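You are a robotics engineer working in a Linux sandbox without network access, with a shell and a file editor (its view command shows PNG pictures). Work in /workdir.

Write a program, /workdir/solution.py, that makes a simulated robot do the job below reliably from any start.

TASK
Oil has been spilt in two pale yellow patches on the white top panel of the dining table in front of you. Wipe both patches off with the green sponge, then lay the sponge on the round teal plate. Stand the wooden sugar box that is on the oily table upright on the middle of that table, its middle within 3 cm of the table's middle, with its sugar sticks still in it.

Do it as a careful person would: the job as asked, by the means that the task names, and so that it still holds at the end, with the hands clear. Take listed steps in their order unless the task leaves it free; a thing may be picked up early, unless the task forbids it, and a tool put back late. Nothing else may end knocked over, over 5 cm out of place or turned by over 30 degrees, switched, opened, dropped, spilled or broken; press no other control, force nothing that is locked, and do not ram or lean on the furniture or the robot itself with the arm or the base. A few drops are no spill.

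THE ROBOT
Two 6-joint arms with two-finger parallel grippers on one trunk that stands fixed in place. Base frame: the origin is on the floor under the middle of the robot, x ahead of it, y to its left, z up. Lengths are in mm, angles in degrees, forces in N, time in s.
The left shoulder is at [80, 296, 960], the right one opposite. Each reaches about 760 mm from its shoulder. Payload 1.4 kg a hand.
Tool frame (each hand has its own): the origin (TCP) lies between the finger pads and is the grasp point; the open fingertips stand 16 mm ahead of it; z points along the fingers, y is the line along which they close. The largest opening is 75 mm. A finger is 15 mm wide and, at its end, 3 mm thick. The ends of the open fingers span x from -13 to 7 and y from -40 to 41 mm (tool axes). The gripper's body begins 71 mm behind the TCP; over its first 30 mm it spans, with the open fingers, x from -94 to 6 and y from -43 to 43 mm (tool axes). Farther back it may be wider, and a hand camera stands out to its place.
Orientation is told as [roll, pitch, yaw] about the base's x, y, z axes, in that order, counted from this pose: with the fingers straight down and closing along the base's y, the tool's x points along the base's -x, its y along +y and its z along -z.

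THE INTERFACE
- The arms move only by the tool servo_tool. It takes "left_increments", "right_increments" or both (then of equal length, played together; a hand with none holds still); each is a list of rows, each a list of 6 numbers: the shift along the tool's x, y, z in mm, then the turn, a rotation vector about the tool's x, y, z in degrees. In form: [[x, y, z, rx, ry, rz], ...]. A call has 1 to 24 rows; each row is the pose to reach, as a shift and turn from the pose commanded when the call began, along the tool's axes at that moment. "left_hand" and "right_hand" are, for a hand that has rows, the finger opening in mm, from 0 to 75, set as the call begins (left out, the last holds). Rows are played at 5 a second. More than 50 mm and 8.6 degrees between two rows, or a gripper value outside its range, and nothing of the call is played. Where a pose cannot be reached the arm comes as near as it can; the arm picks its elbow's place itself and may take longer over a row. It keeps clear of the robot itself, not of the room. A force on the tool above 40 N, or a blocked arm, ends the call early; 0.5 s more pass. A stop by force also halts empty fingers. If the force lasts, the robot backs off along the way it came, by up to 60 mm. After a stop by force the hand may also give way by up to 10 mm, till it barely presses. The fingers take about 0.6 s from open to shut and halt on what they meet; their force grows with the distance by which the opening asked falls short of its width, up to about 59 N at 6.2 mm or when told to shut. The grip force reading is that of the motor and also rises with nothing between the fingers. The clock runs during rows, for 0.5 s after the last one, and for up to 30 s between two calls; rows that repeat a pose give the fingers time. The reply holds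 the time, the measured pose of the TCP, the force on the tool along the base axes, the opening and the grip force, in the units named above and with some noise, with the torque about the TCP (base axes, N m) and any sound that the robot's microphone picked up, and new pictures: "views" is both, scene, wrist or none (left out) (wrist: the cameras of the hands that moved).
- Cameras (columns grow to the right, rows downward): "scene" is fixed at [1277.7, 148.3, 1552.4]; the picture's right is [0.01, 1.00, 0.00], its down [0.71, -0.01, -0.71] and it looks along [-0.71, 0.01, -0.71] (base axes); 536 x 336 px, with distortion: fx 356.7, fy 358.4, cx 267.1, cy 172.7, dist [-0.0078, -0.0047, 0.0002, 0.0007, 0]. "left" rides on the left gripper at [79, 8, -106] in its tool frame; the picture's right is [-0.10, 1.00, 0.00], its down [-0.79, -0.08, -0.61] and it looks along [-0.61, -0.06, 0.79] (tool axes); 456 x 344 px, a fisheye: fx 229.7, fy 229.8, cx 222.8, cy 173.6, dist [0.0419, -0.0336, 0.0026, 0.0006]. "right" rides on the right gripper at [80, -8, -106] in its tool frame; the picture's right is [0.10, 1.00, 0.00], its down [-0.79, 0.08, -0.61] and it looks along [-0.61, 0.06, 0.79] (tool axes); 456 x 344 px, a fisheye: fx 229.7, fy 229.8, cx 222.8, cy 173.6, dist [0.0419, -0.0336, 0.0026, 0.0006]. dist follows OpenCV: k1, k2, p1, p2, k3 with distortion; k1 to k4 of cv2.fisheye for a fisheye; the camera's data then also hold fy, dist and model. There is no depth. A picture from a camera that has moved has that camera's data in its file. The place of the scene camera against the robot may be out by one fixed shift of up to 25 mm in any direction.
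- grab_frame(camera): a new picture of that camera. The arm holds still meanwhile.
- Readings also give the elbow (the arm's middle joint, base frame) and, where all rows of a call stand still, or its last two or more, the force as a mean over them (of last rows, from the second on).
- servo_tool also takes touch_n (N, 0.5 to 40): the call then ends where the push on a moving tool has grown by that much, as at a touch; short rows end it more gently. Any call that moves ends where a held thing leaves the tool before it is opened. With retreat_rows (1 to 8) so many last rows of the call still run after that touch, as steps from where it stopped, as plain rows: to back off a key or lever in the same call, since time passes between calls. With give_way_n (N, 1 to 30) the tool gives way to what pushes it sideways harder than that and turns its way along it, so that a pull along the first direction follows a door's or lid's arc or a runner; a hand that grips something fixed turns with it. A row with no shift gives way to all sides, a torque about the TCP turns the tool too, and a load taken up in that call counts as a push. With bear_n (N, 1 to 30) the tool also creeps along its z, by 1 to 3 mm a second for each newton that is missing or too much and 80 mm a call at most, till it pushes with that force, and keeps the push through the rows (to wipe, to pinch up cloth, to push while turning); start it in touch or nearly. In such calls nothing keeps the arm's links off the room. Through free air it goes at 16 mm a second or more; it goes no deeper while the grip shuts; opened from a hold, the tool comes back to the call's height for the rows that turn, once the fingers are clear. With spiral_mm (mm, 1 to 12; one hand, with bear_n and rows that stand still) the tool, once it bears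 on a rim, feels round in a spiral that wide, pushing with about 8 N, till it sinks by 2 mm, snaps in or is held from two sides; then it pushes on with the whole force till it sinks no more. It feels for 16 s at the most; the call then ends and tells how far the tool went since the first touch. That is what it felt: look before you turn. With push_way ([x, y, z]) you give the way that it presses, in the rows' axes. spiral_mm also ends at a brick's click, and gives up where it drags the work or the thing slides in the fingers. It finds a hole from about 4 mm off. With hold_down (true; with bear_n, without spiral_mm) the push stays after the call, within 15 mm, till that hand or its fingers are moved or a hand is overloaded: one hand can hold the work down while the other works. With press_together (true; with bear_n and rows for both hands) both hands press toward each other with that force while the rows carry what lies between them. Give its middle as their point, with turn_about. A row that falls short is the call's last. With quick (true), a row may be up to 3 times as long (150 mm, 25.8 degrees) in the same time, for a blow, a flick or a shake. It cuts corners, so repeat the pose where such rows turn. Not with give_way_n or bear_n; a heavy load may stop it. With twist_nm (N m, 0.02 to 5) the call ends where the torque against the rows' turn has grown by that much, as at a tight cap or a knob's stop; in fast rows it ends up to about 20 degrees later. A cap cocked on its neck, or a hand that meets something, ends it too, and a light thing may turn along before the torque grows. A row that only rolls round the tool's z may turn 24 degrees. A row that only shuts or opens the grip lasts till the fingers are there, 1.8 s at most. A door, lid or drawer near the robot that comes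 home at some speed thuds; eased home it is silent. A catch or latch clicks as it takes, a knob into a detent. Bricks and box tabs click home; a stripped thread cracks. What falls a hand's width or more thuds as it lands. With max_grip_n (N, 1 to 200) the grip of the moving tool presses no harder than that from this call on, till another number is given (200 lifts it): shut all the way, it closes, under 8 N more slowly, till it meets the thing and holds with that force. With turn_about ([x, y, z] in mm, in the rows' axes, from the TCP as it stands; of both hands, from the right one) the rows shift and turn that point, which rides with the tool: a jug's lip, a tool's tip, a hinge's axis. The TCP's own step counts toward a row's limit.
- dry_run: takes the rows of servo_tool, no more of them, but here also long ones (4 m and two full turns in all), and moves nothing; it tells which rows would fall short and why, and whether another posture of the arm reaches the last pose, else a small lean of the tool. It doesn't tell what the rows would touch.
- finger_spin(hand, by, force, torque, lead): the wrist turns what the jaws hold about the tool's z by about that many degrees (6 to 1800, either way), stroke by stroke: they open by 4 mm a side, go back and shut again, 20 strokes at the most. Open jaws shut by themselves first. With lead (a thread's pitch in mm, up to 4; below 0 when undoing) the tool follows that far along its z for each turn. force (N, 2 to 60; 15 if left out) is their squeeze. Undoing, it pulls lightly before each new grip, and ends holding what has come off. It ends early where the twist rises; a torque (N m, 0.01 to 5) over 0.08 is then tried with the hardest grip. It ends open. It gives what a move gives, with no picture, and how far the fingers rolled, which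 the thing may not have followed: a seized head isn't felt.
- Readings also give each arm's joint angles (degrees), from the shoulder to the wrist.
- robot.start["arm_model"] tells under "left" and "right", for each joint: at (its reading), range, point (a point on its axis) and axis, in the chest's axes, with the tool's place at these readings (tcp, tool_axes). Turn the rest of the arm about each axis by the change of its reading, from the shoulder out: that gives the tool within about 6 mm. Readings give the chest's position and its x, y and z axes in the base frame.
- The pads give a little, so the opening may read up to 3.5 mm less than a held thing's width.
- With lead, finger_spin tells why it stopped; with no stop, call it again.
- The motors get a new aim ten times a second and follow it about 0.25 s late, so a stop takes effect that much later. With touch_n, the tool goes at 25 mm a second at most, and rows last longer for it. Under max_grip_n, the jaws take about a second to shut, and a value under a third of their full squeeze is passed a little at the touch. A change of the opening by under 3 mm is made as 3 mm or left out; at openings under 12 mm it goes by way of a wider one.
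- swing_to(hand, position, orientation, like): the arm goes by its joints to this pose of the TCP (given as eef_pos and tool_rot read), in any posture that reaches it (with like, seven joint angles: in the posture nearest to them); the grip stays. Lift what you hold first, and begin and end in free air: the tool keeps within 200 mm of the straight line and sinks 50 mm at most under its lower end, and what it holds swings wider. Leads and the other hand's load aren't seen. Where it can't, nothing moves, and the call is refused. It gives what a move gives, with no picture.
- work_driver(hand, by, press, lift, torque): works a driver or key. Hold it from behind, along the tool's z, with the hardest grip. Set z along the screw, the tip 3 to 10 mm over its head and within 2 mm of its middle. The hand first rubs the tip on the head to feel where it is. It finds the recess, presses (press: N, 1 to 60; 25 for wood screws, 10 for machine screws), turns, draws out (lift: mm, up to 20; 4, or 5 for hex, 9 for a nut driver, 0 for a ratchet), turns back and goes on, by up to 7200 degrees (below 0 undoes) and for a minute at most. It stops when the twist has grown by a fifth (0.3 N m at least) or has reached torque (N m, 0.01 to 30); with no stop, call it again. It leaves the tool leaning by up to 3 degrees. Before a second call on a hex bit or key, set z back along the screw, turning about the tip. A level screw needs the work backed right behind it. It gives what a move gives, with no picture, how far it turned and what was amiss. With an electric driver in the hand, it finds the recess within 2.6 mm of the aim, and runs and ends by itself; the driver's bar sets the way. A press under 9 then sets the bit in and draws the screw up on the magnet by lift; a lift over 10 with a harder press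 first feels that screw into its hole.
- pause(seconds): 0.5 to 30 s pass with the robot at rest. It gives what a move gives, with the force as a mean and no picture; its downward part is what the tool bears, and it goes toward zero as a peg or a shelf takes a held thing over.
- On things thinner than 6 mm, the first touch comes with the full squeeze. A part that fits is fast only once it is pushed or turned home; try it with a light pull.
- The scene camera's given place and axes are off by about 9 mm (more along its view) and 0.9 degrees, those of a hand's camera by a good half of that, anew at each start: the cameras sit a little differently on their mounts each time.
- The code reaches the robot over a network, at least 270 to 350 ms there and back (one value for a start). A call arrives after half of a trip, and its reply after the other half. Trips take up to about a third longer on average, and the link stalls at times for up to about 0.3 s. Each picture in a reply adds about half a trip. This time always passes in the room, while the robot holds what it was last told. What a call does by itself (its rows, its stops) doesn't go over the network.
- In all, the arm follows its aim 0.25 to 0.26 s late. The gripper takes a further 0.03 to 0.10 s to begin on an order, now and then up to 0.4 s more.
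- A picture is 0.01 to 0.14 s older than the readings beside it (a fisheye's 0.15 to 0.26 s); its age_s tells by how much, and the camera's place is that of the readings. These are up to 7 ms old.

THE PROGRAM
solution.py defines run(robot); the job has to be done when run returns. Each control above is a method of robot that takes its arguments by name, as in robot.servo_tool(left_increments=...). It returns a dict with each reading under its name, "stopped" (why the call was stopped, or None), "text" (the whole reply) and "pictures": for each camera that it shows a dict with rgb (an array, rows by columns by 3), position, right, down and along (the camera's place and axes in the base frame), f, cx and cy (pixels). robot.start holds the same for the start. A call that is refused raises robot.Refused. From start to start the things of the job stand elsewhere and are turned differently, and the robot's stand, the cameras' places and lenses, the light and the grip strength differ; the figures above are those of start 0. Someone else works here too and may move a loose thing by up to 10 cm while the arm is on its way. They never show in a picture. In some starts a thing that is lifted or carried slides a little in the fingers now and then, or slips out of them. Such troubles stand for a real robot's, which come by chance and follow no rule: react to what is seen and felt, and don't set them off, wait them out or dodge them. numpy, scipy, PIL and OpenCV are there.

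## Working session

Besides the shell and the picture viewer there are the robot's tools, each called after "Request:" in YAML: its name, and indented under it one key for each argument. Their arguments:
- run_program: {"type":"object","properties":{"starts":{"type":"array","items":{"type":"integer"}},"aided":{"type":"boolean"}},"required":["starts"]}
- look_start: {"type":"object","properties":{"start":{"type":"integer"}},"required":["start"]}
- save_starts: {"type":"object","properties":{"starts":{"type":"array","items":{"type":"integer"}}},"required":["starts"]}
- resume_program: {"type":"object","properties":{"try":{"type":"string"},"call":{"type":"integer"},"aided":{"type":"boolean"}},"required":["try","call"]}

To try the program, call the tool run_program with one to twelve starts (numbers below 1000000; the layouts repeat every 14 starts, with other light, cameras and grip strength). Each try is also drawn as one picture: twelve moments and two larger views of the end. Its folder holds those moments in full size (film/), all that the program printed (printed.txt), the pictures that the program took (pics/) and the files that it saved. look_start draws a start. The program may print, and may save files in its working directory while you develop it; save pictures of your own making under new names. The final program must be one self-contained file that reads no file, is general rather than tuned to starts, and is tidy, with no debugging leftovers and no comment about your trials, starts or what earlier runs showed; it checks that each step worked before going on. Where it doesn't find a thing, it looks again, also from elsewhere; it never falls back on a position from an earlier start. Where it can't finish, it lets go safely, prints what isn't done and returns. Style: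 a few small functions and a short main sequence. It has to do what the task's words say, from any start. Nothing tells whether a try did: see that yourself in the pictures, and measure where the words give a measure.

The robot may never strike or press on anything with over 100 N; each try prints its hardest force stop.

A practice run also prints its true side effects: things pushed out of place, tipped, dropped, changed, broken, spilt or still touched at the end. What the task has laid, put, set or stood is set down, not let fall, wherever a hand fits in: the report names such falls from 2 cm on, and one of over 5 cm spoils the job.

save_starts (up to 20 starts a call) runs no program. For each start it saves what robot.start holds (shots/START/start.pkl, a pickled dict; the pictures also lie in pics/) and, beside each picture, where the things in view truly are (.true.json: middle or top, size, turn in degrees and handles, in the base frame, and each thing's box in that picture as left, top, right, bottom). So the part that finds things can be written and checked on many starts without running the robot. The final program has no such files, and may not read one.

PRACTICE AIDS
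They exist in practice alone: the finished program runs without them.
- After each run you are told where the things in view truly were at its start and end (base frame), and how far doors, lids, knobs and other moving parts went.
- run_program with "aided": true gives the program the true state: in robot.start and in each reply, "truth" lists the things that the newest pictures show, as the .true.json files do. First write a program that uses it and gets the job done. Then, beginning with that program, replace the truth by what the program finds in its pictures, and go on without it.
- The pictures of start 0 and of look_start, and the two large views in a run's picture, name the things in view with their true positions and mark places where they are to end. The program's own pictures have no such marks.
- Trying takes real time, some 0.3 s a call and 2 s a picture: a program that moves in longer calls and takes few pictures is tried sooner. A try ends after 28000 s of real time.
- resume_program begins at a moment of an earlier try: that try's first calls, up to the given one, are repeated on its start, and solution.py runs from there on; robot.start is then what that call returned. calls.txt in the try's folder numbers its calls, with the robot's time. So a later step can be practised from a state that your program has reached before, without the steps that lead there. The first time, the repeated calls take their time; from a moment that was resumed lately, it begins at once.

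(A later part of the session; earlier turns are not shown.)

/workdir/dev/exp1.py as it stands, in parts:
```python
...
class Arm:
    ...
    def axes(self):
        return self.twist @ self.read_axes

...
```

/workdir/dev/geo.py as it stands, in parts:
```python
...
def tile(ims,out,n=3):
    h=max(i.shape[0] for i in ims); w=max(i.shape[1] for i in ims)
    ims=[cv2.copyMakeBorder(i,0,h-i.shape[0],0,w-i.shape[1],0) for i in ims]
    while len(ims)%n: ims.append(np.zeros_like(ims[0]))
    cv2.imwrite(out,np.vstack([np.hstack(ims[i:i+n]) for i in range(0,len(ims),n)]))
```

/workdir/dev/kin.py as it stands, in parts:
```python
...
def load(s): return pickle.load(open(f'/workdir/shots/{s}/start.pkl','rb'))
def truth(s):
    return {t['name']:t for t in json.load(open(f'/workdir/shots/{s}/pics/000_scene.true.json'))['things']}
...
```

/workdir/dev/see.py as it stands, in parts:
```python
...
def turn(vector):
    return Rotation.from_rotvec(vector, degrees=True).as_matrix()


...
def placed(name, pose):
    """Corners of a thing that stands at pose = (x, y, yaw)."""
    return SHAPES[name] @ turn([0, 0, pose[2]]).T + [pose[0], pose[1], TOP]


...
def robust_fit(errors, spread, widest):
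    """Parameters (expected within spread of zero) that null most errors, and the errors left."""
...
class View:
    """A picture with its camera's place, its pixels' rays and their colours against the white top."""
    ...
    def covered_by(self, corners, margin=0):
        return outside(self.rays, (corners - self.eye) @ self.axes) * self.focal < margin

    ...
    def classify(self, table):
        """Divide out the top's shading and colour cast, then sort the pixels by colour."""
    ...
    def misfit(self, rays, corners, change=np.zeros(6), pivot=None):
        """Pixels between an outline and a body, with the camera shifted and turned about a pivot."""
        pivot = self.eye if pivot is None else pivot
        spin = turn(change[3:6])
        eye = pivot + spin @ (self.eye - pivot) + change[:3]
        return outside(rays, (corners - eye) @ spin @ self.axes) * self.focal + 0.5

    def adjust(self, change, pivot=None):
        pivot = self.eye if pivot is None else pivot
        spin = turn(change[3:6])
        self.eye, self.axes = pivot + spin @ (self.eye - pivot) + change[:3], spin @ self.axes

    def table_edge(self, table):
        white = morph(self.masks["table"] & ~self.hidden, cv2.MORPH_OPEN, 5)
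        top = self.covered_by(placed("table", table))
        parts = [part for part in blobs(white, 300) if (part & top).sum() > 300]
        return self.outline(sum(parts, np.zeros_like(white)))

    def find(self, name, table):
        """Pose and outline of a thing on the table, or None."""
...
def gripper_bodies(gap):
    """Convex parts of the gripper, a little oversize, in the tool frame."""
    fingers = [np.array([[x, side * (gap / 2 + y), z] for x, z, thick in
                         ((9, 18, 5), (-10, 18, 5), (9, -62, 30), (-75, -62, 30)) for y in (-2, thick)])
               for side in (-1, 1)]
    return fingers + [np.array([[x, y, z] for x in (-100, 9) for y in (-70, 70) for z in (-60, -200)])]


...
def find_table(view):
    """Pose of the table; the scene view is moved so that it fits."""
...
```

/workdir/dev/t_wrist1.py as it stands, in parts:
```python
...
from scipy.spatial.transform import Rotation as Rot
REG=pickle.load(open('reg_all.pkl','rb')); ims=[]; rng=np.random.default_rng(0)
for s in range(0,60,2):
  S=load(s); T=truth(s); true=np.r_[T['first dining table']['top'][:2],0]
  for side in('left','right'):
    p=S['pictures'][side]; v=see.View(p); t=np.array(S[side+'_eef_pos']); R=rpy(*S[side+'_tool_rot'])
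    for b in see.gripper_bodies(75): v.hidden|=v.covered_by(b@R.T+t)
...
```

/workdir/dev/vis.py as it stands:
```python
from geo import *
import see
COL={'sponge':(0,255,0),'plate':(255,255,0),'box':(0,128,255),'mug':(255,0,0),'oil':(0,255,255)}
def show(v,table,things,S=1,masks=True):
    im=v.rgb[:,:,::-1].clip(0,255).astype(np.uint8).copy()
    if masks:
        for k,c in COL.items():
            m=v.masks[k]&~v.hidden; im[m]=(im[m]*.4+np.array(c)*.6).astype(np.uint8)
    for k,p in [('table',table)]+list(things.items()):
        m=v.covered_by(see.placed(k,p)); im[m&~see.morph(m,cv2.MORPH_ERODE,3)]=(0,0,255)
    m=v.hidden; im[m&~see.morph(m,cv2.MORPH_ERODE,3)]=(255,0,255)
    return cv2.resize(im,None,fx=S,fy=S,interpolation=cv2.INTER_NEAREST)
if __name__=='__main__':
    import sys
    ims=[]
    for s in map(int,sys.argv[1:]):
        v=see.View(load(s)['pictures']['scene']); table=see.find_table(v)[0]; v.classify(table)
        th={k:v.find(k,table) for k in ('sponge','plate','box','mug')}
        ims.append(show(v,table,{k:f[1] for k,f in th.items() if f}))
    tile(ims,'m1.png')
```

View /workdir/dev/m1.png

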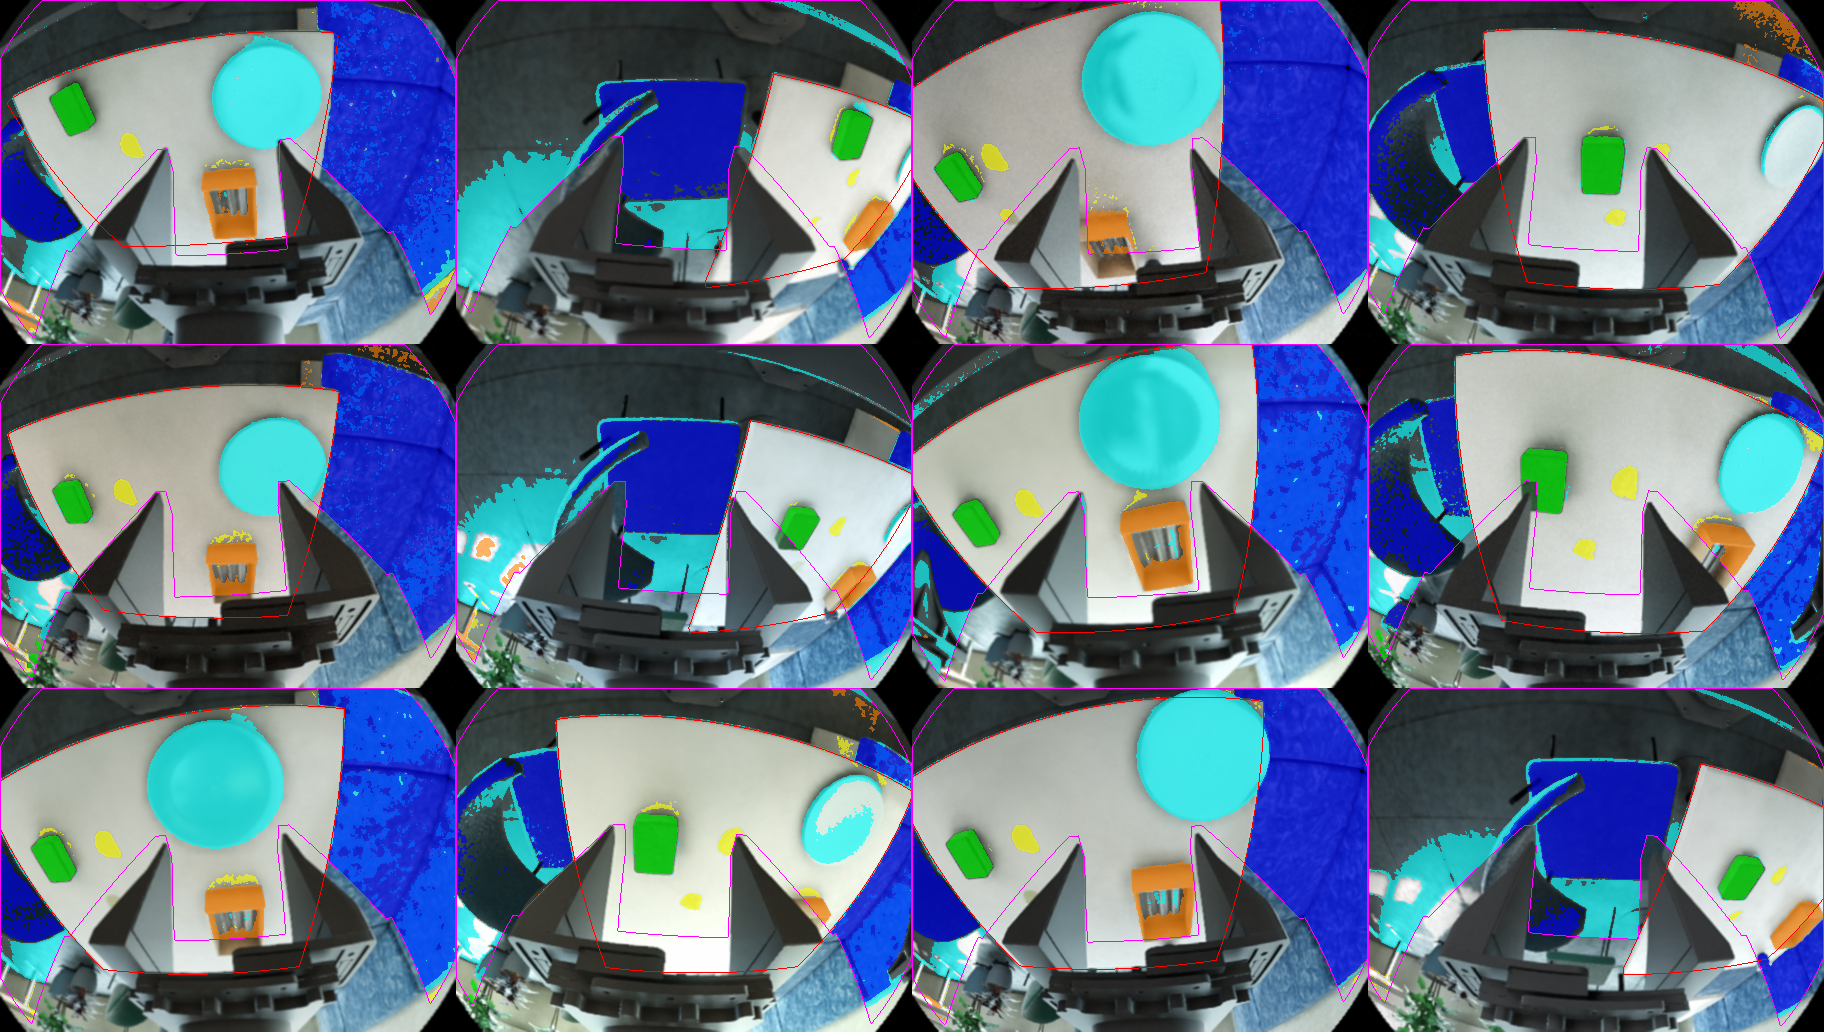

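```bash
cd /workdir; grep -h -i -E "short|reach" runs/002_start1/printed.txt runs/002_start15/printed.txt | cut -c1-400 | sort | uniq | head -20; cd dev; cat > t_wrist2.py <<'E'
from vis import *
import sys,time
from scipy.spatial.transform import Rotation as Rot
REG=pickle.load(open('reg_all.pkl','rb')); ims=[]
for s in range(0,60):
  S=load(s); T=truth(s); true=np.r_[T['first dining table']['top'][:2],0]
  sv=see.View(S['pictures']['scene']); table=see.find_table(sv)[0]; sv.classify(table)
  things={k:f[1] for k in('sponge','plate','box') if (f:=sv.find(k,table)) and f[0]>0.5}
  for side in('left','right'):
    p=S['pictures'][side]; v=see.View(p); t=np.array(S[side+'_eef_pos']); R=rpy(*S[side+'_tool_rot'])
    if t[1]<-300: continue
    for b in see.gripper_bodies(75): v.hidden|=v.covered_by(b@R.T+t)
    v.classify(table); t0=time.time()
    pairs=[(f[2],see.placed(k,things[k])) for k in things if (f:=v.find(k,table)) and f[0]>0.3]
    f=lambda x:np.concatenate([v.misfit(r,c,x,t) for r,c in pairs])
    x,e=see.robust_fit(f,[25,25,8,3,3,3],40)
    v.adjust(x,t); t=t+x[:3]; v.classify(table); n=len(pairs)
    pairs.append((v.table_edge(table),see.placed('table',table)))
    x,e=see.robust_fit(f,[8,8,8,2,2,2],5); v.adjust(x,t)
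    Rr,tr,inl=REG[s,side]; Rz=see.turn([0,0,-table[2]])
    de=Rz@(v.eye-np.r_[table[:2],0])+np.r_[true[:2],0]-tr; dr=Rot.from_matrix(Rz@v.axes@Rr.T).as_rotvec(degrees=True)
    print(s,side,t.round(),de.round(1),dr.round(1),(abs(e)<2).sum(),len(e),n,round(time.time()-t0,1))
E
python t_wrist2.py
```

```text
left hand would fall short: row 1 (row 1: the arm is stretched; short by 101.0 mm and 0.0 degrees; no clear posture reaches the last pose from here)
left hand would fall short: row 1 (row 1: the arm is stretched; short by 104.0 mm and 0.0 degrees; no clear posture reaches the last pose from here)
0 left [ 338.  257. 1029.] [8.8 1.8 1.5] [-0.1  1.2 -0.3] 1119 1712 3 0.5
1 left [338. 193. 957.] [7.6 0.9 3.8] [ 0.   1.2 -0.2] 968 1821 3 0.5
2 left [371. 297. 957.] [ 4.7  5.3 -1.9] [-0.8  0.9 -0.1] 857 1095 2 0.4
2 right [326. -91. 955.] [-0.9 -2.4 -2.8] [ 0.1 -0.2  0.2] 715 887 1 0.3
3 left [370. 216. 945.] [ 0.5 -0.1  0.6] [-0.   0.2  0. ] 713 1558 3 0.6
4 left [ 330.  150. 1013.] [-0.4  2.2 -1.6] [-0.2 -0.   0. ] 933 1351 3 0.4
5 left [313. 143. 955.] [0.8 1.3 0. ] [-0.2  0.3  0. ] 906 1583 3 0.5
6 left [284. 149. 962.] [-13.2  -3.7  -0.3] [-0.2  0.   1.9] 369 1683 1 0.2
6 right [ 316. -133.  958.] [-1.5  0.  -1.6] [-0.  -0.2 -0.1] 766 1262 1 0.2
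7 left [315. 145. 956.] [ 0.9  4.4 -1.7] [-0.4  0.1 -0.1] 942 1455 3 0.5
7 right [324. -94. 964.] [-23.4   3.9  -7.1] [-0.4 -3.9 -0.1] 831 1136 2 0.3
8 left [359. 257. 957.] [ 2.8  3.9 -1. ] [-0.5  0.5 -0.1] 867 1913 2 0.3
8 right [337. -72. 954.] [-4.8 -6.8 -7.1] [ 0.6 -0.8  0.2] 761 1039 1 0.3
9 left [ 255.   94. 1011.] [ 2.7 -2.8  1. ] [0.1 0.6 0.2] 830 1499 3 0.4
10 left [331. 195. 959.] [-0.6  6.  -5.1] [-0.7 -0.2 -0.2] 933 1692 3 0.5
11 left [375. 255. 955.] [ 8.1  8.  -1.7] [-0.9  1.  -0.6] 955 1550 3 0.4
11 right [ 336. -109.  965.] [-2.5  1.1 -1.3] [-0.1 -0.3 -0.1] 870 1212 3 0.5
12 left [322. 144. 955.] [24.7  0.5 16.5] [ 0.1  4.3 -0. ] 972 1309 2 0.4
13 left [ 269.  191. 1005.] [ 1.8 -0.7  0.6] [0.  0.4 0.1] 700 961 2 0.4
14 left [336. 217. 953.] [-1.5 -2.2 -1.4] [ 0.2 -0.3 -0.2] 1052 1832 3 0.4
14 right [256. -79. 991.] [-2.7  0.9 -1.4] [-0.1 -0.2  0. ] 677 1097 1 0.3
15 left [307. 115. 950.] [  7.  -11.9   9.1] [1.  1.5 0.3] 917 2282 3 0.6
16 left [ 307.  256. 1009.] [ 2.2  1.5 -0.5] [-0.2  0.3  0. ] 699 854 2 0.4
17 left [330. 224. 956.] [12.9  6.9  8.1] [-0.8  2.6 -0.1] 686 1346 2 0.4
18 left [313. 128. 960.] [-3.7 -7.5  0.4] [ 0.7 -0.5  0.1] 791 1017 2 0.2
18 right [ 300. -132. 1029.] [-2.7  3.9 -0.3] [-0.3 -0.3 -0.2] 665 931 1 0.2
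19 left [333. 170. 940.] [-5.6 -1.1 -3.2] [ 0.2 -1.1 -0.1] 1005 2037 3 0.4
20 left [297. 121. 958.] [-2.8  2.5 -3.1] [-0.3 -0.4 -0. ] 953 1800 3 0.4
20 right [ 348. -191.  946.] [-1.3  0.3 -2.4] [-0.1 -0.1  0.1] 656 1194 2 0.3
21 left [289. 126. 964.] [ 0.3  4.8 -1.7] [-0.5  0.   0. ] 1013 1469 2 0.5
21 right [ 302. -148. 1013.] [ 3.3 -1.2 -0. ] [ 0.1  0.5 -0.1] 905 1037 2 0.3
22 left [345. 202. 960.] [-0.4  1.4 -1.3] [-0.1 -0.1 -0.1] 972 1708 3 0.5
23 left [309. 158. 976.] [-1.6 -0.8 -1.6] [ 0.1 -0.2  0. ] 1029 1424 3 0.4
24 left [316. 137. 961.] [-1.5  2.1 -0.9] [-0.3 -0.   0.2] 633 1114 2 0.6
25 left [311. 145. 955.] [ 0.1 -2.5  0.2] [0.2 0.3 0. ] 692 901 1 0.3
25 right [325. -88. 950.] [-2.5 -4.5 -3.6] [ 0.3 -0.4  0.1] 737 969 1 0.3
26 left [283. 156. 999.] [-1.1 -1.  -1.3] [ 0.1 -0.2  0. ] 701 1024 1 0.3
27 left [331. 272. 959.] [20.3 -6.8 12.8] [0.6 3.5 0.1] 906 1527 3 0.4
28 left [335. 224. 960.] [-1.8 -5.8  0.5] [ 0.5 -0.3 -0.1] 1092 1954 3 0.5
28 right [264. -48. 984.] [-1.6 -0.3 -0.7] [-0.  -0.1  0.1] 725 728 1 0.3
29 left [312. 174. 985.] [ 5.1  8.3 -0.9] [-0.8  0.8 -0.1] 1002 1676 3 0.5
30 left [338. 274. 960.] [-1.6 -0.3 -1.2] [ 0.  -0.3  0. ] 828 1361 3 0.5
31 left [374. 188. 960.] [-1.3 -0.6 -0.7] [ 0.1 -0.2  0.1] 786 1763 2 0.4
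32 left [290. 134. 954.] [-8.  -1.9 -3.4] [ 0.2 -1.2  0.1] 853 1166 3 0.4
32 right [ 345. -193.  959.] [-19.6   3.3  -9.3] [-0.6 -3.4 -0.2] 986 1119 3 0.4
33 left [305. 134. 960.] [0.7 2.8 0. ] [-0.3  0.2  0.1] 864 1823 3 0.7
33 right [ 294. -117.  983.] [-3.8  1.9 -0.8] [-0.2 -0.5 -0.4] 904 1311 3 0.4
34 left [300. 139. 951.] [-0.9 -3.7  1.3] [0.3 0.  0.2] 838 1983 3 0.4
35 left [308. 167. 961.] [ 0.5 -1.8 -0.3] [ 0.2  0.  -0.1] 959 1446 2 0.5
35 right [317. -74. 964.] [-27.4   4.2  -8.1] [-0.4 -4.7 -0.1] 862 1146 2 0.3
36 left [296. 167. 999.] [-0.6 -2.7 -0.3] [0.2 0.  0.1] 846 1548 3 0.5
37 left [301. 163. 985.] [2.8 0.6 0.3] [-0.1  0.5  0. ] 998 1361 3 0.4
38 left [356. 217. 960.] [-11.2   0.4  -9.6] [-0.4 -1.6  0.5] 754 1705 3 0.4
39 left [ 308.  181. 1014.] [-0.2  6.2 -0.9] [-0.5  0.1 -0.4] 930 1199 3 0.4
39 right [ 313. -136.  960.] [-2.6 -3.1 -3.1] [ 0.1 -0.2  0.5] 684 1104 2 0.3
40 left [308. 162. 985.] [-2.3 -1.5 -0.7] [ 0.1 -0.3  0.1] 707 1008 1 0.3
41 left [321. 286. 959.] [ 2.4 -1.1  0.3] [-0.   0.4 -0. ] 832 1222 2 0.4
42 left [315. 265. 981.] [-0.4  0.4 -1. ] [ 0.  -0.1 -0.3] 972 1551 3 0.5
42 right [265. -34. 976.] [-4.7 -1.9 -3.3] [ 0.  -0.6  0.3] 743 946 1 0.3
43 left [309. 154. 998.] [-0.4  0.8 -0.6] [-0.1  0.   0. ] 942 1573 3 0.4
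43 right [ 326. -133.  964.] [ 9.8 -4.8  4.2] [ 0.8  1.7 -0.1] 891 1387 3 0.4
44 left [304. 253. 966.] [-1.4 -2.7 -0.2] [ 0.1 -0.   0.1] 866 1548 3 0.4
45 left [ 302.  158. 1007.] [0.  3.7 0. ] [-0.4  0.2  0. ] 607 1359 1 0.2
46 left [ 319.  187. 1012.] [-0.   6.8 -5. ] [-0.6 -0.1 -0.2] 906 1314 3 0.4
46 right [ 363. -173.  954.] [12.  -2.   7.3] [ 0.6  2.2 -0.1] 802 915 2 0.3
47 left [372. 168. 954.] [ 1.1 -1.6  0.3] [ 0.1  0.2 -0.2] 1065 2038 3 0.4
48 left [260. 116. 991.] [7.1 4.1 2.3] [-0.4  1.2  0.1] 891 1742 3 0.6
48 right [ 305. -122.  955.] [-9.4 -1.3 -5.5] [-0.  -1.6  0. ] 793 1417 2 0.4
49 left [294. 159. 976.] [ 2.9  7.5 -1.7] [-0.7  0.4 -0.1] 1032 1501 3 0.5
49 right [ 324. -104.  975.] [2.5 2.8 2.7] [-0.2  0.5 -0.3] 822 1202 2 0.5
50 left [356. 196. 952.] [3.4 1.3 1.2] [-0.2  0.6 -0.1] 920 1743 2 0.4
51 left [345. 189. 959.] [-1.8 -2.9  0.2] [ 0.4 -0.4 -0. ] 799 1921 2 0.3
52 left [310. 228. 963.] [-7.3 -9.2  1.6] [ 0.9 -1.   0.3] 646 1240 2 0.4
53 left [ 302.  204. 1012.] [22.   6.8  6. ] [-0.5  3.1 -0.7] 953 1145 3 0.4
53 right [ 314. -106.  958.] [-0.3 -2.7 -2.8] [ 0.2 -0.   0.2] 694 1155 1 0.4
54 left [249. 113. 998.] [31.6 -9.7 39.2] [1.7 6.2 0.4] 837 1200 3 0.4
55 left [ 339.  264. 1002.] [ 5.2  7.5 -2.6] [-0.8  0.7 -0.2] 865 1330 2 0.4
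56 left [314. 245. 961.] [ 4.3  7.9 -1.4] [-0.8  0.7 -0.2] 986 1550 3 0.5
56 right [253. -47. 959.] [-4.  -6.  -6.1] [ 0.4 -0.6  0.4] 756 858 1 0.4
57 left [ 315.  165. 1004.] [ 1.2 -3.1  0.7] [ 0.2  0.2 -0. ] 895 1417 3 0.4
58 left [367. 177. 957.] [ 2.2 -3.2  0.4] [ 0.5 -0.1 -0.8] 868 1308 2 0.4
59 left [313. 124. 964.] [-3.4  0.9 -1.6] [-0.1 -0.4  0. ] 746 1573 3 0.4
```

```bash
cd /workdir/dev; cat > t_col.py <<'E'
from vis import *
L=pickle.load(open('../runs/005_start1/log.pkl','rb'))
table=np.array([612.9,42.8,-0.18]); ims=[]; last=None; n0=0
for i,(n,k,r) in enumerate(L):
    if 'right_eef_pos' in r: last=r
    if n=='grab_frame' and k['camera']=='right':
        n0+=1
        if n0 not in(2,3,5): continue
        v=see.View(r['pictures']['right']); t=np.array(last['right_eef_pos']); R=rpy(*last['right_tool_rot'])
        for b in see.gripper_bodies(last['right_finger_gap']): v.hidden|=v.covered_by(b@R.T+t)
        v.classify(table)
        ims.append(r['pictures']['right']['rgb'][:,:,::-1])
        for m,sc in((np.maximum(v.warm,v.cool),.4),(v.light,2)):
            ims.append(cv2.applyColorMap(np.clip(128+m/sc*128,0,255).astype(np.uint8),cv2.COLORMAP_TURBO))
        if n0==3:
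            for row in range(10,170,8): print(row,v.rgb[row,225].round(),v.warm[row,225].round(2),v.cool[row,225].round(2),v.light[row,225].round(2))
tile(ims,'m1.png')
E
python t_col.py
```

```text
10 [148. 156. 143.] -0.01 -0.04 -0.25
18 [136. 144. 131.] -0.01 -0.06 -0.34
26 [115. 123. 108.] -0.03 -0.09 -0.49
34 [ 97. 106.  90.] -0.04 -0.11 -0.65
42 [49. 62. 47.] -0.16 -0.21 -1.13
50 [45. 77. 47.] -0.41 -0.4 -0.96
58 [54. 88. 55.] -0.39 -0.39 -0.85
66 [59. 95. 59.] -0.38 -0.39 -0.79
74 [42. 71. 45.] -0.41 -0.37 -1.06
82 [23. 55. 29.] -0.65 -0.47 -1.3
90 [53. 87. 59.] -0.4 -0.31 -0.91
98 [ 60. 101.  69.] -0.42 -0.32 -0.78
106 [57. 92. 66.] -0.38 -0.28 -0.88
114 [61. 94. 70.] -0.36 -0.25 -0.86
122 [63. 92. 72.] -0.31 -0.21 -0.89
130 [ 71. 107.  82.] -0.34 -0.23 -0.76
138 [ 75. 110.  88.] -0.32 -0.2 -0.75
146 [ 80. 113.  94.] -0.29 -0.16 -0.73
154 [255. 254. 255.] 0.02 0.01 0.03
162 [254. 255. 254.] 0.01 -0.0 0.02
```

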